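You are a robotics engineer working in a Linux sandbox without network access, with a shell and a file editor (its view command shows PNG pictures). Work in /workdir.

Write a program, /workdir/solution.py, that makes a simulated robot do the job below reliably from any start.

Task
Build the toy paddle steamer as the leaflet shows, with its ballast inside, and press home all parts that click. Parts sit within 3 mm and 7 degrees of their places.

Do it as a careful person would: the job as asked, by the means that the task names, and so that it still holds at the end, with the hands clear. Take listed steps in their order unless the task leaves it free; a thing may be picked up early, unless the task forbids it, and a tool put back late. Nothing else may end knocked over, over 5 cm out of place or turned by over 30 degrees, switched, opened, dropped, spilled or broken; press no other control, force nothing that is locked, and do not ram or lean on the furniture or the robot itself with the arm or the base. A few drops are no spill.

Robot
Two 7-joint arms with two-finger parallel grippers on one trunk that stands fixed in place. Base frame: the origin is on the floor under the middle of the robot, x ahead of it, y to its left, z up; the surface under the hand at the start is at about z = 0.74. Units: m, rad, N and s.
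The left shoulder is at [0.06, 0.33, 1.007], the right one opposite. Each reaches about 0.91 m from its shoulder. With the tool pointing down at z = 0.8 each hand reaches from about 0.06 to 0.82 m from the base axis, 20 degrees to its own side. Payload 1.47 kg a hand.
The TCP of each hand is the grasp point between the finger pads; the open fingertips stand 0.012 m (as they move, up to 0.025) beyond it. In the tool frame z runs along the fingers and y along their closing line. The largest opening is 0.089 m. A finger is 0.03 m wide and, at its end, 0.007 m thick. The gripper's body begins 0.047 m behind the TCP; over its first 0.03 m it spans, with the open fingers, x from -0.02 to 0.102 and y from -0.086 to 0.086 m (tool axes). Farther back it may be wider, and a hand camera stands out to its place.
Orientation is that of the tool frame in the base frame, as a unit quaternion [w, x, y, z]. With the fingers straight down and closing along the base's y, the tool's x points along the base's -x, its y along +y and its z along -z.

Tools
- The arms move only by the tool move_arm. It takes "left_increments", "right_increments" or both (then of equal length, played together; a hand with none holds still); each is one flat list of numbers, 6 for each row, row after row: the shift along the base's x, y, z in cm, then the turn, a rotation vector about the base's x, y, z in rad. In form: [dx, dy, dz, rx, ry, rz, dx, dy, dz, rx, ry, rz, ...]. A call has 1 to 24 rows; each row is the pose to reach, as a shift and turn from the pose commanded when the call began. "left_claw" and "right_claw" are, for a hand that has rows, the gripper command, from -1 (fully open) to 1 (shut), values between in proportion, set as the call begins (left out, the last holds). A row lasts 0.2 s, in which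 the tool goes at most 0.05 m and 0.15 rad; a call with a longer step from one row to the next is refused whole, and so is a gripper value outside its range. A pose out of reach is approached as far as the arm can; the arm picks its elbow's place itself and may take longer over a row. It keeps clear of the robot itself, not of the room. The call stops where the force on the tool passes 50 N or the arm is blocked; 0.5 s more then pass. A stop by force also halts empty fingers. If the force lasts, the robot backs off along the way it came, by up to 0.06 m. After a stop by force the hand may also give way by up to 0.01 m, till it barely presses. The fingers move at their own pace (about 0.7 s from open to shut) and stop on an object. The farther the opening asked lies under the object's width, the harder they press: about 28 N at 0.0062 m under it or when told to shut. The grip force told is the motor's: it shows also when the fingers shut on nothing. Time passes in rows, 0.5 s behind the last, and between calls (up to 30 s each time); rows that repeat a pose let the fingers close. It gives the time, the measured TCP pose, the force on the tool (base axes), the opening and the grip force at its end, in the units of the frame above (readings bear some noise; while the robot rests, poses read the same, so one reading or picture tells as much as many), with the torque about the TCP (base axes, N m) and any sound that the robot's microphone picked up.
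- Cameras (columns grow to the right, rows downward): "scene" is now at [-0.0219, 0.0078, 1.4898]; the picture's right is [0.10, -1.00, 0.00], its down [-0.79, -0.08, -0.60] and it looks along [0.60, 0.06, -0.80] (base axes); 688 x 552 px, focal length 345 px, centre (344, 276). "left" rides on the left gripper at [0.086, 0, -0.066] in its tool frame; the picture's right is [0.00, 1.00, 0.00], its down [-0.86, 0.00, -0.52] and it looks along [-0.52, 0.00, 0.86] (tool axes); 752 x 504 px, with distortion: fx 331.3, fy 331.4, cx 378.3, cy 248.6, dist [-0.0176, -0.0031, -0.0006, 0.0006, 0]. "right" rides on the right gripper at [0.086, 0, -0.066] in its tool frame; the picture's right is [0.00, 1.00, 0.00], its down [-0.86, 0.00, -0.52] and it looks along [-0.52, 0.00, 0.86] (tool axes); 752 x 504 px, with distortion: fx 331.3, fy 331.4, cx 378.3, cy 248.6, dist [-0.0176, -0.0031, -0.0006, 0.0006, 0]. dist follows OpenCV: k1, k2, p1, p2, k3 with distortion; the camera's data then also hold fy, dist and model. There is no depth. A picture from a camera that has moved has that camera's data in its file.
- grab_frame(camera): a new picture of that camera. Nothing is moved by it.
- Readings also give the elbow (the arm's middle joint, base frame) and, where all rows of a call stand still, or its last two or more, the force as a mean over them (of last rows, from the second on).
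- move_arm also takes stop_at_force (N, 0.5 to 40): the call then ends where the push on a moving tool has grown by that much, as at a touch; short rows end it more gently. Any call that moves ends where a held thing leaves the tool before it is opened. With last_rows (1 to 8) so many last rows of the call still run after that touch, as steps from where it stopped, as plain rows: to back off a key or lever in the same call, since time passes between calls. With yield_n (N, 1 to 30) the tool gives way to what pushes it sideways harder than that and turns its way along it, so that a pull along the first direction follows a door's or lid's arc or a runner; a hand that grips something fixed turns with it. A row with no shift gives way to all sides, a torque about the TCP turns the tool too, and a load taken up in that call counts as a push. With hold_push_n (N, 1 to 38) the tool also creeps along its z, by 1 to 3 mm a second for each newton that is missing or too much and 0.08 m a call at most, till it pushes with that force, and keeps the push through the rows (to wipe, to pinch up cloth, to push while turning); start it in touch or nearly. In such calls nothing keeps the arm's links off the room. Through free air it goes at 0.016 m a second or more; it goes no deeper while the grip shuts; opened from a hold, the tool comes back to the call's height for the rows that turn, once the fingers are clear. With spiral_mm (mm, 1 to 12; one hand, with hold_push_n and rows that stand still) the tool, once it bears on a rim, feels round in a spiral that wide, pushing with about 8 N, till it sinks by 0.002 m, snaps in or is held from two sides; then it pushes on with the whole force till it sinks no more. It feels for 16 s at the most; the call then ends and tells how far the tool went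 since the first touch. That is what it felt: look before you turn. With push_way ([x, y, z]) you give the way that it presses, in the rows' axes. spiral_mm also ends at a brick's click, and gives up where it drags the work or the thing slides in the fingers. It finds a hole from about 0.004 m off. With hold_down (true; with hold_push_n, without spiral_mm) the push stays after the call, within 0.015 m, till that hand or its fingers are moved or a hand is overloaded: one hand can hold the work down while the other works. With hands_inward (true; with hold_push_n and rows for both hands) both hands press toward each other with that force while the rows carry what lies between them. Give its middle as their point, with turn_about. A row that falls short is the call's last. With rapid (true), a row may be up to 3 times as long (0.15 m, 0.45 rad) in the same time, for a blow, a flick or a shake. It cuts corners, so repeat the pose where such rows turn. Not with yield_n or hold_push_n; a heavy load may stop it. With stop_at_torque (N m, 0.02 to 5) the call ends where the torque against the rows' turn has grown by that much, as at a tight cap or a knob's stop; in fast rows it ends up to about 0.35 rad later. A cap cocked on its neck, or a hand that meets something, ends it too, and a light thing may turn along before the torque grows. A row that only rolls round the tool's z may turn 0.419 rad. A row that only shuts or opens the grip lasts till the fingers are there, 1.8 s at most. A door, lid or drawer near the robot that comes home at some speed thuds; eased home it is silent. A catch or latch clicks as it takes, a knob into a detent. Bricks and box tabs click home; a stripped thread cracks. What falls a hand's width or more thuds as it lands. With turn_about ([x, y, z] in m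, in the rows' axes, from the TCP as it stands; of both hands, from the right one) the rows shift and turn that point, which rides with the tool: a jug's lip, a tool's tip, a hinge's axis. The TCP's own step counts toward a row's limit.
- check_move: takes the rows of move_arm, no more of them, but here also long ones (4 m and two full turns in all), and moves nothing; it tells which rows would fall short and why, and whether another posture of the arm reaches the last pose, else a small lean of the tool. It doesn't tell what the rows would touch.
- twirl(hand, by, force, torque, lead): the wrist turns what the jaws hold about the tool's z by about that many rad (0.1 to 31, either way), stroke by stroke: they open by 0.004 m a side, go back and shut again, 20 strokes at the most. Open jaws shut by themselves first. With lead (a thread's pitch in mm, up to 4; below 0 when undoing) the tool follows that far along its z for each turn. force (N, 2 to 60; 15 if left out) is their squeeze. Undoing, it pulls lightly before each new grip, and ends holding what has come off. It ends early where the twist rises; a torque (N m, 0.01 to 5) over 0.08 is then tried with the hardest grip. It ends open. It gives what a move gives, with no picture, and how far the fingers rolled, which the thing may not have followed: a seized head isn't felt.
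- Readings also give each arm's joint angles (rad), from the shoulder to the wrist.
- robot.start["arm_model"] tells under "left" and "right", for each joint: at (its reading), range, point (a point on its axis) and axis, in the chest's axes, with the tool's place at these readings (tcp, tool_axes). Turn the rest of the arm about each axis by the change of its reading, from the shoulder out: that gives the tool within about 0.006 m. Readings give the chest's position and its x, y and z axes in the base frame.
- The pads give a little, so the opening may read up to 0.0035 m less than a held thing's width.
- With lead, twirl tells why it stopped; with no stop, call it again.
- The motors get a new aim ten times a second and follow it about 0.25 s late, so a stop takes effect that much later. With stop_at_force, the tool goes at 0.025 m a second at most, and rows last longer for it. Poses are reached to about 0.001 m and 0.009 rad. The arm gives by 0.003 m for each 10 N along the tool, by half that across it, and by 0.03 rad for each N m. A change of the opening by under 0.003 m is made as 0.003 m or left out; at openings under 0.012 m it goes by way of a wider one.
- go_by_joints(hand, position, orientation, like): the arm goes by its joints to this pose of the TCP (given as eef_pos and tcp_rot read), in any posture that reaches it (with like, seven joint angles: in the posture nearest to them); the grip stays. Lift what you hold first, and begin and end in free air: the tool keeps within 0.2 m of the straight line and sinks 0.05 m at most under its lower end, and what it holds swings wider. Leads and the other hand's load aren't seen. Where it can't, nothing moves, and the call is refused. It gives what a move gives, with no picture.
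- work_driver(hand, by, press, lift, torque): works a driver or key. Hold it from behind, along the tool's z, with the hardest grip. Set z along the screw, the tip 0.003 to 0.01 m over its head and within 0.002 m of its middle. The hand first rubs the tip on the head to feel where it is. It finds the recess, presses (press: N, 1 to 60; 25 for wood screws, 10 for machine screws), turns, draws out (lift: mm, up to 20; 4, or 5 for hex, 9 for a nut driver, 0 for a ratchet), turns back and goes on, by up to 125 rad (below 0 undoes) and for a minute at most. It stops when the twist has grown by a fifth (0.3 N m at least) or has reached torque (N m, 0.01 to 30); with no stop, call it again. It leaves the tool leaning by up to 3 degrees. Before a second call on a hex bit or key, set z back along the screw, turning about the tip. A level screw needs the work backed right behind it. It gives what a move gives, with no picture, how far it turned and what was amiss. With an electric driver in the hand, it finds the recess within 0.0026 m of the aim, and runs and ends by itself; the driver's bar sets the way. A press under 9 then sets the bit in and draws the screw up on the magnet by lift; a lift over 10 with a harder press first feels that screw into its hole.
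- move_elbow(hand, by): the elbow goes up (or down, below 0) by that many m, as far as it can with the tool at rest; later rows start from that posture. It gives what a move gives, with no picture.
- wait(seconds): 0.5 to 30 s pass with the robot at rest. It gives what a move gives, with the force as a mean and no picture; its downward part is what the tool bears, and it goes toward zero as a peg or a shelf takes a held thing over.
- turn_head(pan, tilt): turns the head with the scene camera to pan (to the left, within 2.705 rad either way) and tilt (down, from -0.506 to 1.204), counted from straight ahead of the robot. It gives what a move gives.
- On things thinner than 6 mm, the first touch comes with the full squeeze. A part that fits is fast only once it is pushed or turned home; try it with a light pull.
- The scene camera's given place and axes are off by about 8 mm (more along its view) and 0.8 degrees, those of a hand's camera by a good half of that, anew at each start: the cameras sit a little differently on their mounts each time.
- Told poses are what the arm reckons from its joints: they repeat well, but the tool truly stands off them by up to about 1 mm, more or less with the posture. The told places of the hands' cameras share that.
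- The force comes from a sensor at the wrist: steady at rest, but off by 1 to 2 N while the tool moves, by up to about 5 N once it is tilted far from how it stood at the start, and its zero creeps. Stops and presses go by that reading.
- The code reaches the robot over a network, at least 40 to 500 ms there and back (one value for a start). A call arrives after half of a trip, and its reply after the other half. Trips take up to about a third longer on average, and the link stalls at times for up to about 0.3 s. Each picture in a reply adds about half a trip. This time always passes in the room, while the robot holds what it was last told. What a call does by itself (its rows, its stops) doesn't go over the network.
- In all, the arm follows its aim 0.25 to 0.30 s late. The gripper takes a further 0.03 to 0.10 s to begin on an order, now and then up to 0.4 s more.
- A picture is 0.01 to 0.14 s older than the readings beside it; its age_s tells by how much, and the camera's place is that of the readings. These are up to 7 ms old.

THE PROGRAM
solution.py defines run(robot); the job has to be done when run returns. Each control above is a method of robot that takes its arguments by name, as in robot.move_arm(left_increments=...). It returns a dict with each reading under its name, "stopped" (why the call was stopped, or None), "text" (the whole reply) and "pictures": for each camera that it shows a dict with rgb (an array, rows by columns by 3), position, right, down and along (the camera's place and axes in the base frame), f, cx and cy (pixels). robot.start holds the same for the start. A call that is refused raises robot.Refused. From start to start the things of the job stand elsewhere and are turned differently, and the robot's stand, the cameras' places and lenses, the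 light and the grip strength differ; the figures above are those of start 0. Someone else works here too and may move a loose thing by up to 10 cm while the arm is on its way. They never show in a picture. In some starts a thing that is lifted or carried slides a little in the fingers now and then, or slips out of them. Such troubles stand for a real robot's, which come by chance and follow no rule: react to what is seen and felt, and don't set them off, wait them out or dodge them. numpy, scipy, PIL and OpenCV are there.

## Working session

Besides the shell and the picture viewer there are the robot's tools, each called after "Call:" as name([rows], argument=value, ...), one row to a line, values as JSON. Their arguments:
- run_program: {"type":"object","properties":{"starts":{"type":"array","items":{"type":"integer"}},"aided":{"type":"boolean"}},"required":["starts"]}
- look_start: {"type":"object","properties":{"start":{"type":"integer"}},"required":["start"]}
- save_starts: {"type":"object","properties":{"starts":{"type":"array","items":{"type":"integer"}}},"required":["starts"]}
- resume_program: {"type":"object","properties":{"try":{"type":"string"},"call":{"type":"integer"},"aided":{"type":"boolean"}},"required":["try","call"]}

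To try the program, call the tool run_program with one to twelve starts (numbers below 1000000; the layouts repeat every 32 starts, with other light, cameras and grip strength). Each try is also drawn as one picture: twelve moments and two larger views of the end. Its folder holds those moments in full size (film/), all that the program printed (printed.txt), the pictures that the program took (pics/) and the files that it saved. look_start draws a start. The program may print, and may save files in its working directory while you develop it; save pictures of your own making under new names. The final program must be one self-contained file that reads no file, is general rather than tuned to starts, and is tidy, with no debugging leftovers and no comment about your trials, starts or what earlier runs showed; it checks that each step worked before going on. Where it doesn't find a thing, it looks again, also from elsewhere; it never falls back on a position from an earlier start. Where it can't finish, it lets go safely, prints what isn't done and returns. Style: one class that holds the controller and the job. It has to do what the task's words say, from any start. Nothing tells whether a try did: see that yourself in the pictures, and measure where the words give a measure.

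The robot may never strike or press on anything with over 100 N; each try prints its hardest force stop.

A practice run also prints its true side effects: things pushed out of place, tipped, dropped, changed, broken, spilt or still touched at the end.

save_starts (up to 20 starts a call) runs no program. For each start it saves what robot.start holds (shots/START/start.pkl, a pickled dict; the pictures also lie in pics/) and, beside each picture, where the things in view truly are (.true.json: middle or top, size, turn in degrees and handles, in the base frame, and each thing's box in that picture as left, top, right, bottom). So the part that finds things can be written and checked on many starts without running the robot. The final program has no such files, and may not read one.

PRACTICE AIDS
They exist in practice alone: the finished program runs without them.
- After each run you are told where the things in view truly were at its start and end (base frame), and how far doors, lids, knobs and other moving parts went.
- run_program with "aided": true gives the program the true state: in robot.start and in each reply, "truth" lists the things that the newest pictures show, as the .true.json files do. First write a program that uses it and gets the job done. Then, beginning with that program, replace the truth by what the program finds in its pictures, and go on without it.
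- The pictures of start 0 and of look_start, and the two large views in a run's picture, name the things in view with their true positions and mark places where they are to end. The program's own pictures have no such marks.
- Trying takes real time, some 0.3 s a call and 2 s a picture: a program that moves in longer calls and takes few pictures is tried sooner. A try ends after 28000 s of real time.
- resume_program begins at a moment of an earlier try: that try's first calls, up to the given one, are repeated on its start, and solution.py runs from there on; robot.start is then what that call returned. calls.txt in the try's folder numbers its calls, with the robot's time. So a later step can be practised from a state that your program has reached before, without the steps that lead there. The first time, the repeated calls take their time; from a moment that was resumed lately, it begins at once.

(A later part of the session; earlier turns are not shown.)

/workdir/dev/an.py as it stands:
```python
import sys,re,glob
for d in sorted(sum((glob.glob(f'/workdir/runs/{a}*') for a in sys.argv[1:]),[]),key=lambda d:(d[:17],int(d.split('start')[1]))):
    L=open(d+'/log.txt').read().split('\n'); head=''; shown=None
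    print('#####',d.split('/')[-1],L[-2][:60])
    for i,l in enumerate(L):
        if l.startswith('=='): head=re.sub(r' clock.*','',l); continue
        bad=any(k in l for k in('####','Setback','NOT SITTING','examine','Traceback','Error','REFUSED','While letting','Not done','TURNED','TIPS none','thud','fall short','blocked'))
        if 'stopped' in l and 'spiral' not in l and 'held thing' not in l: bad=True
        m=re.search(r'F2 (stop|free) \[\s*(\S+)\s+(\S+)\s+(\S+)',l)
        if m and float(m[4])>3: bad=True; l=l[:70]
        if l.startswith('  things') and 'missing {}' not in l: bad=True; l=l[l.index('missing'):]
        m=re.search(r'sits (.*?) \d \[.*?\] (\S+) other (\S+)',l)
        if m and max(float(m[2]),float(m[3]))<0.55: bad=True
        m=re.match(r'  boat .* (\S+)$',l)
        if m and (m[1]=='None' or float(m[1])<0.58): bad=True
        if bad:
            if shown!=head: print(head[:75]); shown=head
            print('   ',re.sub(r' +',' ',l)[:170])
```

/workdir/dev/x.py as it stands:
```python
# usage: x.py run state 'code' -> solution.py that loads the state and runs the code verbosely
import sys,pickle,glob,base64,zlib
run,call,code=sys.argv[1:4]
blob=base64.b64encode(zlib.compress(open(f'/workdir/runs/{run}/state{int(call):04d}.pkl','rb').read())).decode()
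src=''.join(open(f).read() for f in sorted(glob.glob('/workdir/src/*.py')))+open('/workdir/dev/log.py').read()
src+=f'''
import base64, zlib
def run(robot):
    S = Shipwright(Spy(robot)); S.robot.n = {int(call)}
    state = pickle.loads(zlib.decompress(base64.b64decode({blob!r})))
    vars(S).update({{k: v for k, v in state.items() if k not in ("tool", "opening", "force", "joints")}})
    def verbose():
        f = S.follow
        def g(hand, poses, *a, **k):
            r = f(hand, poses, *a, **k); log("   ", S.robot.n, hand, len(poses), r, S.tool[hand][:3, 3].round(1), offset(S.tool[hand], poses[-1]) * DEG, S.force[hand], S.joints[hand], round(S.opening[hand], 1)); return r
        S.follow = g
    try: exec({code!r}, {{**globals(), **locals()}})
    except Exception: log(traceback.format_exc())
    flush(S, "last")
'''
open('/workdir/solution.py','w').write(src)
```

Call:
run_program(starts=[32,33,34,37,42,44,98,108], aided=true)

```text
start 32: the program ran to its end; ended at 1178 s after 538 calls; force stops 0; side effects: none; picture: runs/031_start32/film.png
truly, at the start (base frame, m): toy hull middle [0.56, 0.037, 0.76], turned -95.0 degrees; ballast block middle [0.562, 0.28, 0.748], turned -125.0 degrees; paddle wheel middle [0.43, 0.291, 0.762], turned -73.0 degrees; funnel band middle [0.382, -0.078, 0.747], turned -102.0 degrees; funnel band middle [0.596, -0.213, 0.747], turned -72.0 degrees; toy mast middle [0.698, -0.317, 0.781], turned -65.0 degrees; life ring middle [0.66, -0.219, 0.744], turned 84.0 degrees; main deck middle [0.769, 0.439, 0.753], turned -4.0 degrees; long cabin middle [0.51, 0.52, 0.755], turned 21.0 degrees; sun deck middle [0.405, 0.46, 0.752], turned -85.0 degrees; wheelhouse middle [0.684, 0.255, 0.753],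 turned 125.0 degrees; wheelhouse roof middle [0.673, 0.079, 0.747], turned -127.0 degrees; toy funnel middle [0.454, 0.143, 0.75], turned -154.0 degrees; toy barrel middle [0.482, -0.318, 0.749], turned -175.0 degrees; toy funnel middle [0.414, -0.375, 0.75], turned -157.0 degrees; toy barrel middle [0.702, -0.047, 0.749], turned 122.0 degrees
truly, at the end (base frame, m): toy hull middle [0.564, 0.035, 0.76], turned -95.0 degrees; paddle wheel middle [0.575, 0.15, 0.77], turned -96.0 degrees; funnel band middle [0.567, 0.065, 0.846], turned -152.0 degrees; funnel band middle [0.57, 0.094, 0.846], turned -17.0 degrees; toy mast middle [0.555, -0.065, 0.816], turned -38.0 degrees; life ring middle [0.555, -0.065, 0.783], turned 93.0 degrees; main deck middle [0.562, 0.011, 0.782], turned -95.0 degrees; long cabin middle [0.566, 0.057, 0.794], turned -95.0 degrees; sun deck middle [0.566, 0.057, 0.813], turned -95.0 degrees; wheelhouse middle [0.563, 0.026, 0.826], turned 85.0 degrees; wheelhouse roof middle [0.563, 0.026, 0.841], turned 84.0 degrees; toy funnel middle [0.57, 0.094, 0.836], turned 145.0 degrees; toy barrel middle [0.541, -0.023, 0.791], turned -128.0 degrees; toy funnel middle [0.567, 0.065, 0.836], turned -125.0 degrees; toy barrel middle [0.576, -0.026, 0.79], turned -5.0 degrees; mast lamp middle [0.555, -0.065, 0.852], turned 73.0 degrees
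The paddle steamer is built.

start 33: the program ran to its end; ended at 1104 s after 533 calls; force stops 0; side effects: none; picture: runs/031_start33/film.png
truly, at the start (base frame, m): toy hull middle [0.528, 0.067, 0.76], turned -97.0 degrees; ballast block middle [0.666, -0.008, 0.748], turned 82.0 degrees; paddle wheel middle [0.388, 0.227, 0.762], turned -96.0 degrees; funnel band middle [0.517, -0.323, 0.747], turned 19.0 degrees; funnel band middle [0.618, -0.081, 0.747], turned -174.0 degrees; toy mast middle [0.661, -0.324, 0.781], turned -58.0 degrees; life ring middle [0.439, -0.131, 0.744], turned -85.0 degrees; main deck middle [0.701, 0.355, 0.753], turned 18.0 degrees; long cabin middle [0.49, 0.35, 0.755], turned -138.0 degrees; sun deck middle [0.462, 0.47, 0.752], turned -23.0 degrees; wheelhouse middle [0.62, 0.238, 0.753], turned 89.0 degrees; wheelhouse roof middle [0.63, -0.139, 0.747], turned 108.0 degrees; toy funnel middle [0.405, 0.065, 0.75], turned -3.0 degrees; toy barrel middle [0.55, -0.14, 0.749], turned 102.0 degrees; toy funnel middle [0.443, -0.339, 0.75], turned -143.0 degrees; toy barrel middle [0.445, -0.061, 0.749], turned 95.0 degrees
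truly, at the end (base frame, m): toy hull middle [0.527, 0.072, 0.76], turned -98.0 degrees; paddle wheel middle [0.543, 0.188, 0.77], turned -98.0 degrees; funnel band middle [0.531, 0.102, 0.846], turned 101.0 degrees; funnel band middle [0.535, 0.131, 0.846], turned -135.0 degrees; toy mast middle [0.514, -0.027, 0.816], turned -21.0 degrees; life ring middle [0.513, -0.027, 0.783], turned -81.0 degrees; main deck middle [0.523, 0.048, 0.782], turned -98.0 degrees; long cabin middle [0.53, 0.094, 0.794], turned 82.0 degrees; sun deck middle [0.53, 0.094, 0.813], turned -98.0 degrees; wheelhouse middle [0.525, 0.063, 0.826], turned 82.0 degrees; wheelhouse roof middle [0.525, 0.063, 0.841], turned 83.0 degrees; toy funnel middle [0.531, 0.102, 0.836], turned -122.0 degrees; toy barrel middle [0.536, 0.01, 0.791], turned -52.0 degrees; toy funnel middle [0.535, 0.131, 0.836], turned 112.0 degrees; toy barrel middle [0.501, 0.015, 0.79], turned 95.0 degrees; mast lamp middle [0.514, -0.027, 0.852], turned 76.0 degrees
The paddle steamer is built.

start 34: the program ran to its end; ended at 1122 s after 596 calls; force stops 0; side effects: none; picture: runs/031_start34/film.png
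truly, at the start (base frame, m): toy hull middle [0.595, 0.121, 0.76], turned -70.0 degrees; ballast block middle [0.472, 0.232, 0.748], turned -96.0 degrees; paddle wheel middle [0.526, 0.359, 0.762], turned -65.0 degrees; funnel band middle [0.413, 0.134, 0.747], turned -124.0 degrees; funnel band middle [0.545, -0.048, 0.747], turned 173.0 degrees; toy mast middle [0.551, -0.288, 0.781], turned -125.0 degrees; life ring middle [0.672, -0.155, 0.744], turned 88.0 degrees; main deck middle [0.752, 0.21, 0.753], turned -92.0 degrees; long cabin middle [0.583, 0.529, 0.755], turned 120.0 degrees; sun deck middle [0.454, 0.472, 0.752], turned 79.0 degrees; wheelhouse middle [0.401, -0.169, 0.753], turned 43.0 degrees; wheelhouse roof middle [0.733, -0.138, 0.747], turned -30.0 degrees; toy funnel middle [0.532, -0.126, 0.75], turned -169.0 degrees; toy barrel middle [0.63, -0.103, 0.749], turned 35.0 degrees; toy funnel middle [0.784, 0.055, 0.75], turned 131.0 degrees; toy barrel middle [0.465, -0.194, 0.749], turned 72.0 degrees
truly, at the end (base frame, m): toy hull middle [0.604, 0.118, 0.76], turned -70.0 degrees; paddle wheel middle [0.563, 0.227, 0.77], turned -70.0 degrees; funnel band middle [0.583, 0.173, 0.846], turned -165.0 degrees; funnel band middle [0.593, 0.146, 0.846], turned 163.0 degrees; toy mast middle [0.638, 0.024, 0.816], turned -151.0 degrees; life ring middle [0.638, 0.024, 0.783], turned 109.0 degrees; main deck middle [0.612, 0.095, 0.782], turned -70.0 degrees; long cabin middle [0.596, 0.138, 0.794], turned 110.0 degrees; sun deck middle [0.596, 0.138, 0.813], turned -70.0 degrees; wheelhouse middle [0.607, 0.109, 0.826], turned 110.0 degrees; wheelhouse roof middle [0.607, 0.109, 0.841], turned 110.0 degrees; toy funnel middle [0.583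, 0.173, 0.836], turned 110.0 degrees; toy barrel middle [0.641, 0.068, 0.79], turned 126.0 degrees; toy funnel middle [0.593, 0.146, 0.836], turned -114.0 degrees; toy barrel middle [0.607, 0.055, 0.79], turned -130.0 degrees; mast lamp middle [0.637, 0.024, 0.852], turned -83.0 degrees
Setback: the ballast has slipped out of the fingers.
The paddle steamer is built.

start 37: the program ran to its end; ended at 1361 s after 647 calls; force stops 0; side effects: none; picture: runs/031_start37/film.png
truly, at the start (base frame, m): toy hull middle [0.647, 0.015, 0.76], turned -34.0 degrees; ballast block middle [0.474, -0.076, 0.748], turned -119.0 degrees; paddle wheel middle [0.447, 0.083, 0.762], turned -74.0 degrees; funnel band middle [0.621, -0.336, 0.747], turned -46.0 degrees; funnel band middle [0.652, -0.447, 0.747], turned -136.0 degrees; toy mast middle [0.742, -0.264, 0.781], turned -101.0 degrees; life ring middle [0.775, -0.196, 0.744], turned -7.0 degrees; main deck middle [0.76, 0.424, 0.753], turned 164.0 degrees; long cabin middle [0.667, 0.239, 0.755], turned 151.0 degrees; sun deck middle [0.45, 0.356, 0.752], turned 39.0 degrees; wheelhouse middle [0.532, -0.257, 0.753], turned 125.0 degrees; wheelhouse roof middle [0.515, -0.189, 0.747], turned -169.0 degrees; toy funnel middle [0.589, -0.202, 0.75], turned -13.0 degrees; toy barrel middle [0.726, -0.201, 0.749], turned -133.0 degrees; toy funnel middle [0.671, -0.137, 0.75], turned -66.0 degrees; toy barrel middle [0.672, -0.292, 0.749], turned -109.0 degrees
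truly, at the end (base frame, m): toy hull middle [0.609, 0.04, 0.76], turned -76.0 degrees; paddle wheel middle [0.58, 0.152, 0.77], turned -76.0 degrees; funnel band middle [0.593, 0.097, 0.846], turned 69.0 degrees; funnel band middle [0.601, 0.069, 0.846], turned -31.0 degrees; toy mast middle [0.634, -0.057, 0.816], turned -71.0 degrees; life ring middle [0.633, -0.058, 0.783], turned 92.0 degrees; main deck middle [0.615, 0.016, 0.782], turned -75.0 degrees; long cabin middle [0.603, 0.061, 0.794], turned 105.0 degrees; sun deck middle [0.603, 0.061, 0.813], turned -75.0 degrees; wheelhouse middle [0.611, 0.031, 0.826], turned -75.0 degrees; wheelhouse roof middle [0.611, 0.031, 0.841], turned -75.0 degrees; toy funnel middle [0.594, 0.097, 0.836], turned 150.0 degrees; toy barrel middle [0.641, -0.014, 0.79], turned 95.0 degrees; toy funnel middle [0.601, 0.069, 0.836], turned -90.0 degrees; toy barrel middle [0.606, -0.023, 0.791], turned -123.0 degrees; mast lamp middle [0.634, -0.057, 0.852], turned 95.0 degrees
Setback: the hull is not where it was.
Setback: the band has slipped out of the fingers.
The paddle steamer is built.

start 42: the program ran to its end; ended at 1206 s after 561 calls; force stops 0; side effects: none; picture: runs/031_start42/film.png
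truly, at the start (base frame, m): toy hull middle [0.601, 0.178, 0.76], turned 168.0 degrees; ballast block middle [0.399, 0.166, 0.748], turned 34.0 degrees; paddle wheel middle [0.389, 0.361, 0.762], turned -92.0 degrees; funnel band middle [0.353, 0.066, 0.747], turned -21.0 degrees; funnel band middle [0.52, -0.348, 0.747], turned 154.0 degrees; toy mast middle [0.485, -0.116, 0.781], turned -77.0 degrees; life ring middle [0.412, -0.091, 0.744], turned -17.0 degrees; main deck middle [0.646, 0.496, 0.753], turned -95.0 degrees; long cabin middle [0.51, 0.318, 0.755], turned -111.0 degrees; sun deck middle [0.517, 0.448, 0.752], turned -74.0 degrees; wheelhouse middle [0.499, -0.189, 0.753], turned -9.0 degrees; wheelhouse roof middle [0.527, 0.029, 0.747], turned 26.0 degrees; toy funnel middle [0.718, -0.132, 0.75], turned -176.0 degrees; toy barrel middle [0.684, -0.077, 0.749], turned -4.0 degrees; toy funnel middle [0.399, -0.278, 0.75], turned 138.0 degrees; toy barrel middle [0.591, -0.056, 0.749], turned -51.0 degrees
truly, at the end (base frame, m): toy hull middle [0.609, 0.178, 0.76], turned 167.0 degrees; paddle wheel middle [0.722, 0.152, 0.77], turned 168.0 degrees; funnel band middle [0.666, 0.165, 0.846], turned 12.0 degrees; funnel band middle [0.638, 0.171, 0.846], turned -38.0 degrees; toy mast middle [0.512, 0.2, 0.816], turned -45.0 degrees; life ring middle [0.512, 0.199, 0.783], turned -19.0 degrees; main deck middle [0.586, 0.183, 0.782], turned 167.0 degrees; long cabin middle [0.63, 0.173, 0.794], turned 167.0 degrees; sun deck middle [0.63, 0.173, 0.813], turned 168.0 degrees; wheelhouse middle [0.6, 0.18, 0.826], turned -12.0 degrees; wheelhouse roof middle [0.6, 0.18, 0.841], turned -13.0 degrees; toy funnel middle [0.667, 0.165, 0.836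], turned -88.0 degrees; toy barrel middle [0.554, 0.209, 0.791], turned 80.0 degrees; toy funnel middle [0.638, 0.171, 0.836], turned -148.0 degrees; toy barrel middle [0.546, 0.173, 0.79], turned 137.0 degrees; mast lamp middle [0.512, 0.2, 0.852], turned 148.0 degrees
Setback: the wheel is not where it was.
The paddle steamer is built.

start 44: the program ran to its end; ended at 1046 s after 557 calls; force stops 0; side effects: none; picture: runs/031_start44/film.png
truly, at the start (base frame, m): toy hull middle [0.653, 0.06, 0.76], turned -15.0 degrees; ballast block middle [0.613, 0.235, 0.748], turned -119.0 degrees; paddle wheel middle [0.508, 0.193, 0.762], turned -77.0 degrees; funnel band middle [0.544, -0.232, 0.747], turned 141.0 degrees; funnel band middle [0.468, -0.323, 0.747], turned -27.0 degrees; toy mast middle [0.76, -0.377, 0.781], turned -94.0 degrees; life ring middle [0.68, -0.278, 0.744], turned 76.0 degrees; main deck middle [0.804, 0.328, 0.753], turned -42.0 degrees; long cabin middle [0.606, 0.388, 0.755], turned -90.0 degrees; sun deck middle [0.507, 0.386, 0.752], turned -147.0 degrees; wheelhouse middle [0.725, -0.106, 0.753], turned 42.0 degrees; wheelhouse roof middle [0.505, -0.096, 0.747], turned -77.0 degrees; toy funnel middle [0.595, -0.059, 0.75], turned 107.0 degrees; toy barrel middle [0.613, -0.32, 0.749], turned -68.0 degrees; toy funnel middle [0.513, -0.167, 0.75], turned -72.0 degrees; toy barrel middle [0.742, -0.209, 0.749], turned -101.0 degrees
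truly, at the end (base frame, m): toy hull middle [0.588, 0.079, 0.76], turned 46.0 degrees; paddle wheel middle [0.507, -0.005, 0.77], turned -134.0 degrees; funnel band middle [0.547, 0.036, 0.846], turned 157.0 degrees; funnel band middle [0.567, 0.057, 0.846], turned 19.0 degrees; toy mast middle [0.658, 0.151, 0.816], turned -17.0 degrees; life ring middle [0.657, 0.151, 0.783], turned 166.0 degrees; main deck middle [0.605, 0.096, 0.782], turned 46.0 degrees; long cabin middle [0.573, 0.063, 0.794], turned -134.0 degrees; sun deck middle [0.573, 0.063, 0.813], turned 46.0 degrees; wheelhouse middle [0.595, 0.085, 0.826], turned 46.0 degrees; wheelhouse roof middle [0.595, 0.085, 0.841], turned 46.0 degrees; toy funnel middle [0.547, 0.036, 0.836], turned -149.0 degrees; toy barrel middle [0.617, 0.134, 0.79], turned 151.0 degrees; toy funnel middle [0.567, 0.057, 0.836], turned 136.0 degrees; toy barrel middle [0.643, 0.109, 0.79], turned -165.0 degrees; mast lamp middle [0.658, 0.151, 0.852], turned 53.0 degrees
The paddle steamer is built.

start 98: the program ran to its end; ended at 3348 s after 1197 calls; force stops 0; side effects: steamer band on the floor; picture: runs/031_start98/film.png
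truly, at the start (base frame, m): toy hull middle [0.595, 0.121, 0.76], turned -70.0 degrees; ballast block middle [0.472, 0.232, 0.748], turned -96.0 degrees; paddle wheel middle [0.526, 0.359, 0.762], turned -65.0 degrees; funnel band middle [0.413, 0.134, 0.747], turned -124.0 degrees; funnel band middle [0.545, -0.048, 0.747], turned 173.0 degrees; toy mast middle [0.551, -0.288, 0.781], turned -125.0 degrees; life ring middle [0.672, -0.155, 0.744], turned 88.0 degrees; main deck middle [0.752, 0.21, 0.753], turned -92.0 degrees; long cabin middle [0.583, 0.529, 0.755], turned 120.0 degrees; sun deck middle [0.454, 0.472, 0.752], turned 79.0 degrees; wheelhouse middle [0.401, -0.169, 0.753], turned 43.0 degrees; wheelhouse roof middle [0.733, -0.138, 0.747], turned -30.0 degrees; toy funnel middle [0.532, -0.126, 0.75], turned -169.0 degrees; toy barrel middle [0.63, -0.103, 0.749], turned 35.0 degrees; toy funnel middle [0.784, 0.055, 0.75], turned 131.0 degrees; toy barrel middle [0.465, -0.194, 0.749], turned 72.0 degrees
truly, at the end (base frame, m): toy hull middle [0.598, 0.125, 0.76], turned -70.0 degrees; paddle wheel middle [0.557, 0.233, 0.77], turned 111.0 degrees; funnel band middle [0.588, 0.153, 0.846], turned -159.0 degrees; toy mast middle [0.551, -0.288, 0.781], turned -125.0 degrees; life ring middle [0.672, -0.155, 0.744], turned 88.0 degrees; main deck middle [0.606, 0.102, 0.782], turned -70.0 degrees; long cabin middle [0.59, 0.145, 0.794], turned 110.0 degrees; sun deck middle [0.59, 0.145, 0.813], turned -70.0 degrees; wheelhouse middle [0.401, -0.169, 0.753], turned 43.0 degrees; wheelhouse roof middle [0.733, -0.138, 0.747], turned -30.0 degrees; toy funnel middle [0.587, 0.153, 0.836], turned -114.0 degrees; toy barrel middle [0.63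, -0.103, 0.749], turned 35.0 degrees; toy funnel middle [0.577, 0.18, 0.836], turned 140.0 degrees; toy barrel middle [0.465, -0.194, 0.749], turned 72.0 degrees; mast lamp middle [0.409, 0.182, 0.749], turned -58.0 degrees; mast holder middle [0.551, -0.288, 0.749], turned -125.0 degrees
Setback: the wheel has slipped out of the fingers.
Setback: the wheel has slipped out of the fingers.
Setback: the deck has slipped out of the fingers.
Setback: the cabin has slipped out of the fingers.
Setback: the cabin has slipped out of the fingers.
Setback: the funnel has slipped out of the fingers.
Setback: the band has slipped out of the fingers.
Setback: the band has slipped out of the fingers.
Setback: the band cannot be gripped where it lies.
Setback: the aft band is not to be seen.
Setback: the band cannot be gripped where it lies.
Setback: the aft band is not to be seen.
Setback: the band cannot be gripped where it lies.
Setback: the band cannot be gripped where it lies.
Not done: the aft band is not fitted; the wheelhouse is not fitted; the roof is not fitted; the life ring is not fitted; the port barrel is not fitted; the starboard barrel is not fitted; the mast is not fitted; the mast lamp is not fitted.

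start 108: the program ran to its end; ended at 1224 s after 495 calls; force stops 0; side effects: none; picture: runs/031_start108/film.png
truly, at the start (base frame, m): toy hull middle [0.653, 0.06, 0.76], turned -15.0 degrees; ballast block middle [0.613, 0.235, 0.748], turned -119.0 degrees; paddle wheel middle [0.508, 0.193, 0.762], turned -77.0 degrees; funnel band middle [0.544, -0.232, 0.747], turned 141.0 degrees; funnel band middle [0.468, -0.323, 0.747], turned -27.0 degrees; toy mast middle [0.76, -0.377, 0.781], turned -94.0 degrees; life ring middle [0.68, -0.278, 0.744], turned 76.0 degrees; main deck middle [0.804, 0.328, 0.753], turned -42.0 degrees; long cabin middle [0.606, 0.388, 0.755], turned -90.0 degrees; sun deck middle [0.507, 0.386, 0.752], turned -147.0 degrees; wheelhouse middle [0.725, -0.106, 0.753], turned 42.0 degrees; wheelhouse roof middle [0.505, -0.096, 0.747], turned -77.0 degrees; toy funnel middle [0.595, -0.059, 0.75], turned 107.0 degrees; toy barrel middle [0.613, -0.32, 0.749], turned -68.0 degrees; toy funnel middle [0.513, -0.167, 0.75], turned -72.0 degrees; toy barrel middle [0.742, -0.209, 0.749], turned -101.0 degrees
truly, at the end (base frame, m): toy hull middle [0.584, 0.079, 0.76], turned 46.0 degrees; paddle wheel middle [0.504, -0.006, 0.77], turned -134.0 degrees; funnel band middle [0.544, -0.232, 0.747], turned 141.0 degrees; funnel band middle [0.468, -0.323, 0.747], turned -27.0 degrees; toy mast middle [0.76, -0.377, 0.781], turned -94.0 degrees; life ring middle [0.68, -0.278, 0.744], turned 76.0 degrees; main deck middle [0.6, 0.096, 0.782], turned 46.0 degrees; long cabin middle [0.569, 0.063, 0.794], turned -134.0 degrees; sun deck middle [0.569, 0.063, 0.813], turned 46.0 degrees; wheelhouse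 middle [0.725, -0.106, 0.753], turned 42.0 degrees; wheelhouse roof middle [0.504, -0.1, 0.747], turned -74.0 degrees; toy funnel middle [0.6, 0.002, 0.75], turned 13.0 degrees; toy barrel middle [0.613, -0.32, 0.749], turned -68.0 degrees; toy funnel middle [0.543, 0.036, 0.836], turned -15.0 degrees; mast lamp middle [0.633, -0.468, 0.749], turned 51.0 degrees; mast holder middle [0.76, -0.377, 0.749], turned -94.0 degrees
Setback: the funnel has slipped out of the fingers.
Setback: the funnel has slipped out of the fingers.
Setback: the funnel cannot be gripped where it lies.
Setback: the funnel cannot be gripped where it lies.
Setback: the funnel cannot be gripped where it lies.
Setback: the funnel cannot be gripped where it lies.
Setback: the funnel cannot be gripped where it lies.
Setback: the funnel cannot be gripped where it lies.
Not done: the fore funnel is not fitted; the aft band is not fitted; the fore band is not fitted; the wheelhouse is not fitted; the roof is not fitted; the life ring is not fitted; the port barrel is not fitted; the starboard barrel is not fitted; the mast is not fitted; the mast lamp is not fitted.
```

```bash
cd /workdir; python dev/an.py 031 | cut -c1-170; grep -c astray runs/031*/log.txt
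```

```text
##### 031_start32 end 538 1178.3 1514 done 17 fast 10

     examine funnel at [458. 137. 750.] found 0.84 at [454. 143. 750.] rest (90, 0) perched False
##### 031_start33 end 533 1104.3 1455 done 17 fast 10

     examine ballast at [668. -10. 750.] found 0.60 at [666. -8. 748.] rest (0, 0) perched False
##### 031_start34 end 596 1121.5 1434 done 17 fast 10
== [47] ballast -> ballast left cost 2.4 w50 tilt 0/0 at [471. 232.]
    Setback: the ballast has slipped out of the fingers.
     examine ballast at [470. 232. 748.] found 0.69 at [471. 232. 748.] rest (0, 0) perched False
##### 031_start37 end 647 1360.9 1718 done 17 fast 10
== [46] hull -> (0, 0) left cost 1.8 w80 tilt 10/10 at [647.  15.]
     boat [0. 0. 0. 0. 0. 0.] 0.04
    Setback: the hull is not where it was.
     boat [0. 0. 0. 0. 0. 0.] 0.08
== [300] band -> fore band right cost 1.1 w23.6 tilt 0/0 at [ 620. -337.]
    Setback: the band has slipped out of the fingers.
     examine band at [ 643. -238. 747.] found 0.82 at [ 644. -239. 747.] rest (0, 0) perched False
##### 031_start42 end 561 1206.0 1498 done 17 fast 10
== [80] wheel -> paddle wheel left cost 1.4 w27.6 tilt 20/25 at [389. 361.]
    Setback: the wheel is not where it was.
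     examine wheel at [420. 279. 762.] found 0.77 at [420. 279. 762.] rest (0, 0) perched False
##### 031_start44 end 557 1046.3 1315 done 17 fast 10
== [61] ballast -> ballast left cost 2.2 w50 tilt 0/0 at [612. 234.]
     NOT SITTING ballast 1 [-0.2 0.1 0.1 -0.3 0.1 -0.4] 0.63 other 0.90 [ 2.7 -1.9 3.9 -4.2 -3.7 -0.1]
     boat [ 0.4 -0.2 0.4 -0.1 0.2 0.1] 0.57
##### 031_start98 end 1197 3348.3 3068 done 9 fast 5
== [73] wheel -> paddle wheel left cost 1.3 w27.6 tilt 20/25 at [525. 359.]
    #### harness drops wheel [531.3 331.3 794.7]
    Setback: the wheel has slipped out of the fingers.
     examine wheel at [523. 337. 762.] found 0.72 at [523. 337. 762.] rest (0, 0) perched False
== [101] wheel -> paddle wheel left cost 1.3 w27.6 tilt 20/25 at [523. 337.
    #### harness drops wheel [545.7 254.3 814.3]
    Setback: the wheel has slipped out of the fingers.
     examine wheel at [532. 308. 762.] found 0.71 at [532. 309. 762.] rest (0, 0) perched False
== [155] deck -> main deck left cost 3.2 w40 tilt 0/0 at [752. 210.]
    #### harness drops deck [636.1 112.9 809. ]
    Setback: the deck has slipped out of the fingers.
     boat [0. 0. 0. 0. 0. 0.] 0.38
     boat [0. 0. 0. 0. 0. 0.] 0.38
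     examine deck at [621. 126. 760.] found 0.74 at [636. 112. 788.] rest (0, 0) perched True
== [229] cabin -> long cabin left cost 1.5 w47.2 tilt 20/20 at [582. 529.]
    #### harness drops cabin [608.9 151.8 821.9]
    Setback: the cabin has slipped out of the fingers.
     examine cabin at [693. 188. 755.] found 0.86 at [693. 188. 755.] rest (180, 0) perched False
== [262] cabin -> (90, 0) left cost 9.5 w47.2 tilt 40/50 at [693. 188.]
    #### harness drops cabin [587.4 104.9 853.4]
    Setback: the cabin has slipped out of the fingers.
     examine cabin at [509. -10. 755.] found 0.83 at [508. -11. 755.] rest (0, 0) perched False
     examine band at [548. -82. 747.] found 0.64 at [548. -83. 747.] rest (0, 0) perched False
== [352] funnel -> aft funnel left cost 3.9 w21.1 tilt 20/70 at [783.  56.]
    #### harness drops funnel [617.6 172.6 853.6]
    Setback: the funnel has slipped out of the fingers.
     examine funnel at [674. 193. 750.] found 0.87 at [674. 193. 750.] rest (90, 0) perched False
== [384] funnel -> aft funnel left cost 3.3 w21.1 tilt 10/80 at [674. 193.]
    #### harness drops funnel [584.9 175.9 863. ]
== [435] band -> fore band left cost 1.1 w23.6 tilt 0/0 at [548. -83.]
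    #### harness drops band [597.8 163.6 882.2]
     [451] move_arm thud
    Setback: the band has slipped out of the fingers.
     [453] move_arm thud
     examine band at [ 399. -155. 751.] None
     examine band at [ 425. -140. 760.] None
     examine band at [ 394. -183. 760.] None
     examine band at [638. -97. 748.] None
     examine band at [ 399. -181. 747.] None
     examine band at [ 397. -171. 760.] None
     examine band at [ 469. -194. 748.] None
     examine band at [588. 215. 784.] None
     examine band at [ 402. -169. 772.] None
     examine band at [592. 221. 808.] found 0.64 at [586. 221. 751.] rest (90, 0) perched False
== [584] band -> fore band left cost 1.3 w23.6 tilt 0/0 at [413. 134.]
    #### harness drops band [444.2 134.6 790.5]
    Setback: the band has slipped out of the fingers.
     examine band at [441. 134. 747.] found 0.85 at [441. 134. 747.] rest (0, 0) perched False
== [613] band -> fore band left cost 1.3 w23.6 tilt 0/0 at [441. 134.]
    Setback: the band cannot be gripped where it lies.
     examine band at [ 424. -131. 760.] None
     examine band at [582. 149. 832.] None
     examine band at [579. 208. 772.] None
     examine band at [ 400. -180. 747.] None
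     examine band at [ 397. -171. 760.] None
     examine band at [586. 153. 844.] None
     examine band at [587. 214. 784.] None
     examine band at [ 398. -169. 760.] None
     examine band at [592. 220. 808.] None
     examine band at [562. 205. 760.] None
    missing {'band': 1} hull [605.3 102.3] -70 reach [645.2]
    Setback: the aft band is not to be seen.
     examine band at [ 422. -158. 751.] None
     examine band at [ 424. -133. 760.] None
     examine band at [582. 149. 832.] None
     examine band at [579. 208. 772.] found 0.62 at [584. 208. 768.] rest (77, 0) perched True
    Setback: the band cannot be gripped where it lies.
     examine band at [ 424. -135. 760.] None
     examine band at [582. 150. 832.] None
     examine band at [ 395. -181. 760.] None
     examine band at [ 397. -171. 760.] None
     examine band at [586. 153. 844.] None
     examine band at [586. 213. 760.] None
     examine band at [ 402. -169. 772.] None
     examine band at [590. 218. 796.] None
     examine band at [562. 205. 760.] None
    missing {'band': 1} hull [605.4 102.3] -70 reach [645.1]
    Setback: the aft band is not to be seen.
     examine band at [ 425. -135. 760.] None
     examine band at [582. 150. 832.] None
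     examine band at [582. 212. 772.] None
     examine band at [ 399. -181. 747.] None
     examine band at [ 397. -171. 760.] None
     examine band at [586. 153. 844.] None
     examine band at [586. 213. 760.] None
     examine band at [ 402. -169. 772.] None
     examine band at [578. 211. 760.] found 0.47 at [586. 210. 773.] rest (112, 0) perched True
    Setback: the band cannot be gripped where it lies.
     examine band at [ 425. -135. 760.] None
     examine band at [582. 149. 832.] None
     examine band at [ 739. -114. 748.] None
     examine band at [ 399. -181. 747.] None
     examine band at [ 397. -171. 760.] None
     examine band at [586. 153. 844.] None
     examine band at [ 469. -193. 748.] None
     examine band at [ 398. -170. 760.] None
     examine band at [591. 219. 808.] found 0.74 at [586. 220. 751.] rest (90, 0) perched False
    Setback: the band cannot be gripped where it lies.
    Not done: the aft band is not fitted; the wheelhouse is not fitted; the roof is not fitted; the life ring is not fitted; the port barrel is not fitted; the starboard 
##### 031_start108 end 495 1223.5 1342 done 7 fast 4
== [163] press long cabin
     boat [ 0.3 -0.6 0.6 -0.2 -0. 0.1] 0.57
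== [221] funnel -> aft funnel right cost 3.5 w21.1 tilt 10/80 at [ 513. -16
    #### harness drops funnel [538.5 -76.3 803.8]
    Setback: the funnel has slipped out of the fingers.
     examine funnel at [628. -20. 750.] found 0.87 at [628. -20. 750.] rest (90, 0) perched False
     examine funnel at [678. -45. 750.] found 0.89 at [678. -45. 750.] rest (90, 0) perched False
== [260] funnel -> aft funnel left cost 3.3 w21.1 tilt 20/70 at [678. -45.]
    #### harness drops funnel [570. 30.9 860.9]
    Setback: the funnel has slipped out of the fingers.
     examine funnel at [633. -19. 750.] found 0.84 at [633. -19. 750.] rest (90, 0) perched False
     examine funnel at [597. -4. 750.] found 0.85 at [597. -5. 750.] rest (90, 0) perched False
== [318] funnel -> aft funnel left cost 3.2 w21.1 tilt 10/80 at [560. 280.]
    Setback: the funnel cannot be gripped where it lies.
     examine funnel at [599. -3. 750.] found 0.85 at [599. -3. 750.] rest (90, 0) perched False
    Setback: the funnel cannot be gripped where it lies.
     examine funnel at [599. -1. 750.] found 0.83 at [599. -1. 750.] rest (90, 0) perched False
    Setback: the funnel cannot be gripped where it lies.
     examine funnel at [599. 1. 750.] found 0.81 at [598. 1. 750.] rest (90, 0) perched False
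    Setback: the funnel cannot be gripped where it lies.
     examine funnel at [599. 2. 750.] found 0.81 at [599. 1. 750.] rest (90, 0) perched False
    Setback: the funnel cannot be gripped where it lies.
     examine funnel at [599. 2. 750.] found 0.76 at [599. 2. 750.] rest (90, 0) perched False
    Setback: the funnel cannot be gripped where it lies.
    Not done: the fore funnel is not fitted; the aft band is not fitted; the fore band is not fitted; the wheelhouse is not fitted; the roof is not fitted; the life ring 
runs/031_start108/log.txt:2
runs/031_start32/log.txt:1
runs/031_start33/log.txt:9
runs/031_start34/log.txt:2
runs/031_start37/log.txt:3
runs/031_start42/log.txt:11
runs/031_start44/log.txt:8
runs/031_start98/log.txt:0
```

```bash
cd /workdir && cat dev/sh.py; grep -n -A14 "cannot be gripped" runs/031_start108/log.txt | head -60 | cut -c1-200; ls runs/031_start108 | grep -E "state|v0[34].*jpg" | tr '\n' ' '
```

```text
# sheet of dumped pictures: sh.py run call,call,... [cols] [scale]
import sys,glob,cv2,numpy as np
d='/workdir/runs/'+sys.argv[1]; ims=[]
cols=int(sys.argv[3]) if len(sys.argv)>3 else 2; sc=float(sys.argv[4]) if len(sys.argv)>4 else 0.5
for c in sys.argv[2].split(','):
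    f=sorted(glob.glob(d+'/v*.jpg'),key=lambda f:abs(int(f.split('/')[-1][1:5])-int(c)))[0]
    im=cv2.resize(cv2.imread(f),None,fx=sc,fy=sc,interpolation=cv2.INTER_AREA); cv2.putText(im,f.split('/')[-1][:-4],(5,18),0,0.6,(0,0,0),2); ims.append(im)
while len(ims)%cols: ims.append(ims[0]*0)
cv2.imwrite('/tmp/m.png',np.vstack([np.hstack(ims[i:i+cols]) for i in range(0,len(ims),cols)]))
84:Setback: the funnel cannot be gripped where it lies.
85-  boat [-0.5 -0.6 -0.2  0.  -0.   0.1] 0.8
86-  recognised; adrift False missing {'funnel': 1}
87-  examine funnel at [599.  -3. 750.] found 0.85 at [599.  -3. 750.] rest (90, 0) perched False
88-  things wheelhouse:0.90 roof:0.86 ring:0.91 lamp:0.00 mast:0.00 band:0.82 band:0.00 barrel:0.00 barrel:0.81 funnel:0.85 missing {} hull [600.4  96.1] 46 reach [619.2]
89:Setback: the funnel cannot be gripped where it lies.
90-  boat [ 0.1 -0.1 -0.  -0.1 -0.  -0. ] 0.83
91-  recognised; adrift False missing {'funnel': 1}
92-  examine funnel at [599.  -1. 750.] found 0.83 at [599.  -1. 750.] rest (90, 0) perched False
93-  things wheelhouse:0.86 roof:0.87 ring:0.85 lamp:0.00 mast:0.00 band:0.82 band:0.00 barrel:0.00 barrel:0.80 funnel:0.83 missing {} hull [600.5  96. ] 46 reach [619.3]
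94:Setback: the funnel cannot be gripped where it lies.
95-  boat [ 0.2  0.  -0.1 -0.  -0.  -0. ] 0.83
96-  recognised; adrift False missing {'funnel': 1}
97-  examine funnel at [599.   1. 750.] found 0.81 at [598.   1. 750.] rest (90, 0) perched False
98-  things wheelhouse:0.88 roof:0.86 ring:0.88 lamp:0.00 mast:0.00 band:0.81 band:0.00 barrel:0.00 barrel:0.77 funnel:0.81 missing {} hull [600.6  96. ] 46 reach [619.5]
99:Setback: the funnel cannot be gripped where it lies.
100-  boat [-0.4  0.2  0.3 -0.1  0.   0. ] 0.78
101-  recognised; adrift False missing {'funnel': 1}
102-  examine funnel at [599.   2. 750.] found 0.81 at [599.   1. 750.] rest (90, 0) perched False
103-  things wheelhouse:0.92 roof:0.83 ring:0.92 lamp:0.00 mast:0.00 band:0.79 band:0.00 barrel:0.00 barrel:0.79 funnel:0.81 missing {} hull [600.2  96.2] 46 reach [619.]
104:Setback: the funnel cannot be gripped where it lies.
105-  boat [-0.   0.2 -0.3  0.  -0.  -0. ] 0.78
106-  recognised; adrift False missing {'funnel': 1}
107-  examine funnel at [599.   2. 750.] found 0.76 at [599.   2. 750.] rest (90, 0) perched False
108-  things wheelhouse:0.92 roof:0.81 ring:0.91 lamp:0.00 mast:0.00 band:0.82 band:0.00 barrel:0.00 barrel:0.78 funnel:0.76 missing {} hull [600.2  96.4] 46 reach [618.9]
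109:Setback: the funnel cannot be gripped where it lies.
110-Not done: the fore funnel is not fitted; the aft band is not fitted; the fore band is not fitted; the wheelhouse is not fitted; the roof is not fitted; the life ring is not fitted; the port barrel
111-end 495 1223.5 1342 done 7 fast 4
state0046.pkl state0086.pkl state0106.pkl state0130.pkl state0177.pkl state0221.pkl state0260.pkl state0301.pkl state0318.pkl state0340.pkl state0369.pkl state0397.pkl state0427.pkl state0454.pkl state0482.pkl v0301_examine_funnel.jpg v0307_pick_funnel.jpg v0314_down.jpg v0322_pick_funnel.jpg v0329_sight_aft_funnel.jpg v0331_sight_aft_funnel.jpg v0356_recognise.jpg v0358_recognise.jpg v0360_recognise.jpg v0365_examine_funnel.jpg v0367_examine_funnel.jpg v0369_examine_funnel.jpg v0384_recognise.jpg v0386_recognise.jpg v0388_recognise.jpg v0393_examine_funnel.jpg v0395_examine_funnel.jpg v0397_examine_funnel.jpg v0413_recognise.jpg v0415_recognise.jpg v0417_recognise.jpg v0423_examine_funnel.jpg v0425_examine_funnel.jpg v0427_examine_funnel.jpg v0441_recognise.jpg v0443_recognise.jpg v0445_recognise.jpg v0450_examine_funnel.jpg v0452_examine_funnel.jpg v0454_examine_funnel.jpg v0469_recognise.jpg v0471_recognise.jpg v0473_recognise.jpg v0478_examine_funnel.jpg v0480_examine_funnel.jpg v0482_examine_funnel.jpg 
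```

```bash
cd /workdir && python dev/sh.py 031_start108 365,367,369,482 2 0.5
```

```text
(no output)
```

View /tmp/m.png

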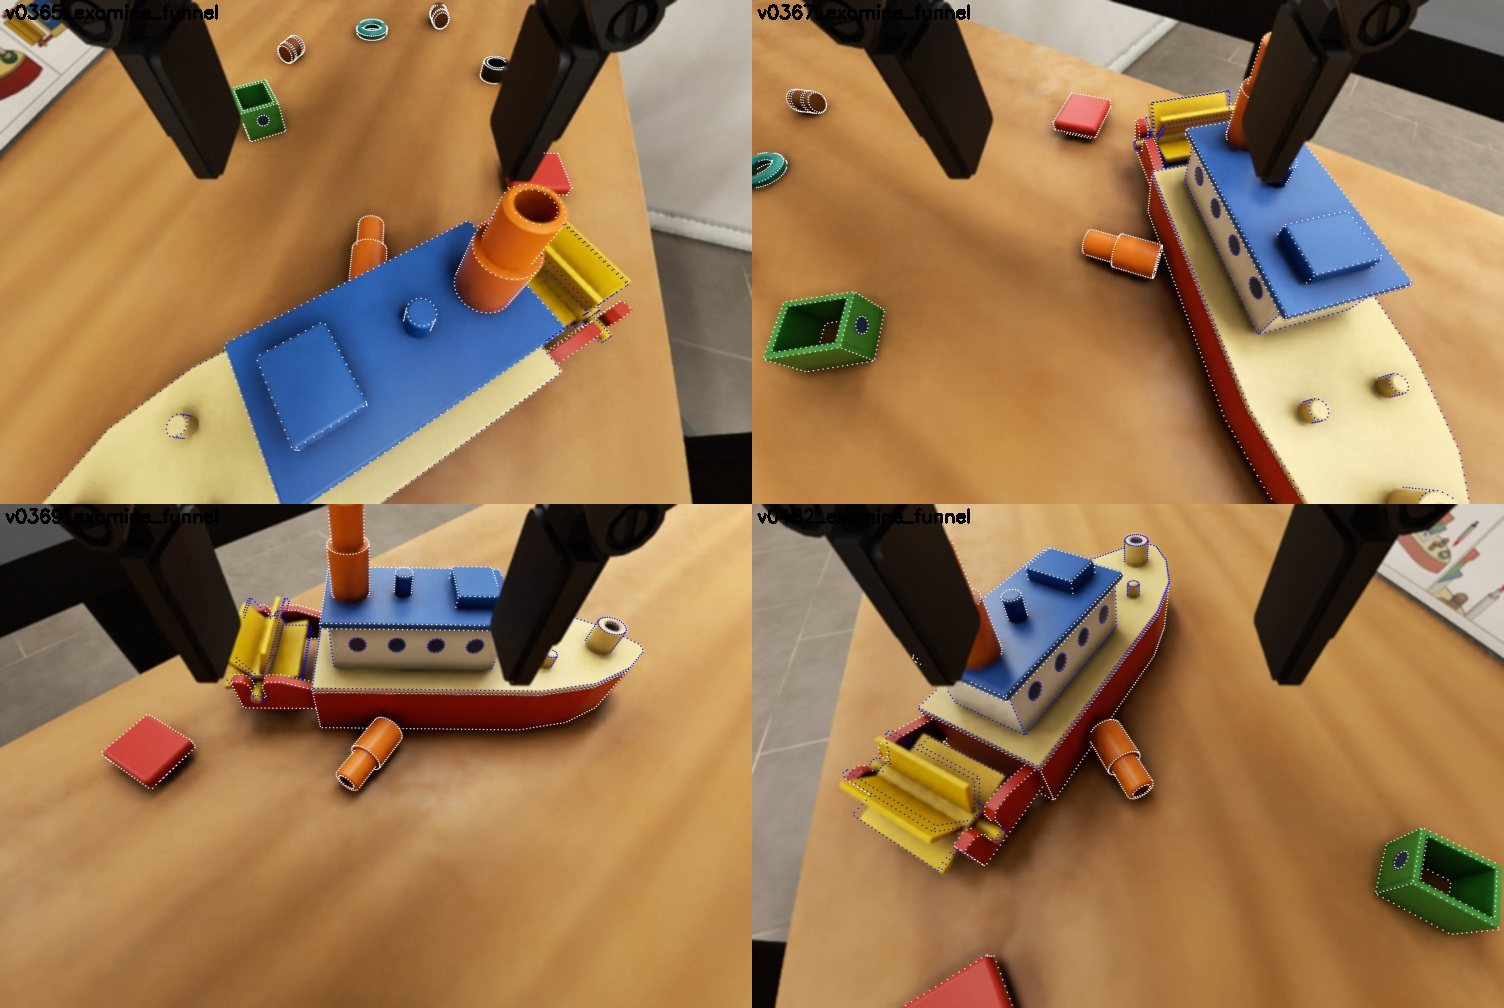

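```bash
cd /workdir && python dev/x.py 031_start108 340 'verbose()
p=[t for t in S.loose if t.kind=="funnel"][0]
log(p.pose)
others=S.things(p)
w=plan_drag(p, terrain(others, S.table, S.shunned), room_left(S.table, others)); log(w.pose, w.move, w.cost, tilt(w.pose))
try: S.drag(p)
except RuntimeError: pass
S.look(w.hand)' && sed -n 338,345p runs/031_start108/calls.txt
```

```text
338 765.9 s move_arm
339 767.2 s move_arm
340 769.2 s move_arm
341 782.7 s move_arm
342 784.6 s go_by_joints
343 786.4 s move_arm
344 790.6 s move_arm
345 795.5 s move_arm
```

Call:
resume_program(try="031_start108", call=340, aided=true)

```text
start 108: the program ran to its end; ended at 797 s after 11 calls; force stops 0; side effects: none; picture: runs/032_start108/film.png
truly, at the start (base frame, m): toy hull middle [0.653, 0.06, 0.76], turned -15.0 degrees; ballast block middle [0.613, 0.235, 0.748], turned -119.0 degrees; paddle wheel middle [0.508, 0.193, 0.762], turned -77.0 degrees; funnel band middle [0.544, -0.232, 0.747], turned 141.0 degrees; funnel band middle [0.468, -0.323, 0.747], turned -27.0 degrees; toy mast middle [0.76, -0.377, 0.781], turned -94.0 degrees; life ring middle [0.68, -0.278, 0.744], turned 76.0 degrees; main deck middle [0.804, 0.328, 0.753], turned -42.0 degrees; long cabin middle [0.606, 0.388, 0.755], turned -90.0 degrees; sun deck middle [0.507, 0.386, 0.752], turned -147.0 degrees; wheelhouse middle [0.725, -0.106, 0.753], turned 42.0 degrees; wheelhouse roof middle [0.505, -0.096, 0.747], turned -77.0 degrees; toy funnel middle [0.595, -0.059, 0.75], turned 107.0 degrees; toy barrel middle [0.613, -0.32, 0.749], turned -68.0 degrees; toy funnel middle [0.513, -0.167, 0.75], turned -72.0 degrees; toy barrel middle [0.742, -0.209, 0.749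], turned -101.0 degrees
truly, at the end (base frame, m): toy hull middle [0.584, 0.079, 0.76], turned 46.0 degrees; ballast block middle [0.589, 0.085, 0.752], turned -134.0 degrees; paddle wheel middle [0.504, -0.006, 0.77], turned -134.0 degrees; funnel band middle [0.544, -0.232, 0.747], turned 141.0 degrees; funnel band middle [0.468, -0.323, 0.747], turned -27.0 degrees; toy mast middle [0.76, -0.377, 0.781], turned -94.0 degrees; life ring middle [0.68, -0.278, 0.744], turned 76.0 degrees; main deck middle [0.6, 0.096, 0.782], turned 46.0 degrees; long cabin middle [0.569, 0.063, 0.794], turned -134.0 degrees; sun deck middle [0.569, 0.063, 0.813], turned 46.0 degrees; wheelhouse middle [0.725, -0.106, 0.753], turned 42.0 degrees; wheelhouse roof middle [0.504, -0.1, 0.747], turned -74.0 degrees; toy funnel middle [0.599, -0.002, 0.75], turned 13.0 degrees; toy barrel middle [0.613, -0.32, 0.749], turned -68.0 degrees; toy funnel middle [0.543, 0.036, 0.836], turned -15.0 degrees; toy barrel middle [0.742, -0.209, 0.749], turned -101.0 degrees
```

```bash
cd /workdir && cat runs/032_start108/log.txt | cut -c1-200; ls runs/032_start108/film | head -20
```

```text
[[  0.    1.    0.2 591.9]
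 [ -0.    0.2  -1.   17.4]
 [ -1.    0.    0.  750.2]
 [  0.    0.    0.    1. ]]
[[  0.9  -0.5  -0.  597.1]
 [ -0.5  -0.9  -0.   -5. ]
 [  0.    0.   -1.  784.7]
 [  0.    0.    0.    1. ]] [  5.5 -27.5   0. ] 0.3921923220083934 0
    341 left 18 True [ 479.7  469.2 1029.8] [-0.3 -0.8 -0.2  0.2 -0.3 -0.2] [ 0.5 -0.3  0. ] [ 0.6 -0.2 -0.8  2.  -0.1  1.3  0.1] 25.5
    343 right 2 True [ 480.2 -470.3 1029.8] [-0.3 -0.1 -0.2  0.   0.   0. ] [-0.2 -0.5  0.1] [-0.2 -0.1 -0.1  2.  -0.   1.3  0. ] 0.0
    344 right 17 True [596.8  -5.4 899.4] [-0.3 -0.4 -0.2 -0.4 -0.   0.1] [ 0.2 -0.4  0.6] [ 0.4  0.6  0.2  1.4 -0.1  1.1  1.1] 0.0
    346 right 22 True [597.1  -4.8 805.2] [ 0.   0.2  0.5  0.3 -0.2 -0.3] [-0.2  0.   0.3] [ 0.4  0.7  0.2  1.5 -0.2  0.9  1.1] 0.0
    347 right 1 True [596.7  -5.5 789.5] [-0.4 -0.5  0.8  0.3 -0.2 -0.3] [ 0.  -0.5  0.6] [ 0.4  0.7  0.2  1.5 -0.2  0.9  1.1] 0.0
    348 right 17 False [596.6  -5.2 784.6] [-0.5 -0.2  8.9  0.3 -0.1 -0.3] [ 0.  -0.4  0.8] [ 0.4  0.7  0.2  1.5 -0.2  0.9  1.1] 0.0
    349 right 10 True [602.1 -32.7 783.6] [ 0.  -0.   0.  -0.5 -0.1  0.5] [ 0.1 -0.2  0.5] [ 0.4  0.7  0.2  1.6 -0.2  0.9  1.1] 0.0
    350 right 11 True [602.5 -32.5 823.4] [ 0.4  0.2 -0.2 -0.4 -0.1  0.2] [-0.2 -0.3  0.6] [ 0.4  0.7  0.2  1.5 -0.1  1.   1.1] 0.0
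00_0s.png
01_27s.png
02_58s.png
03_114s.png
04_177s.png
05_220s.png
06_259s.png
07_324s.png
08_400s.png
09_497s.png
10_622s.png
11_797s.png
```

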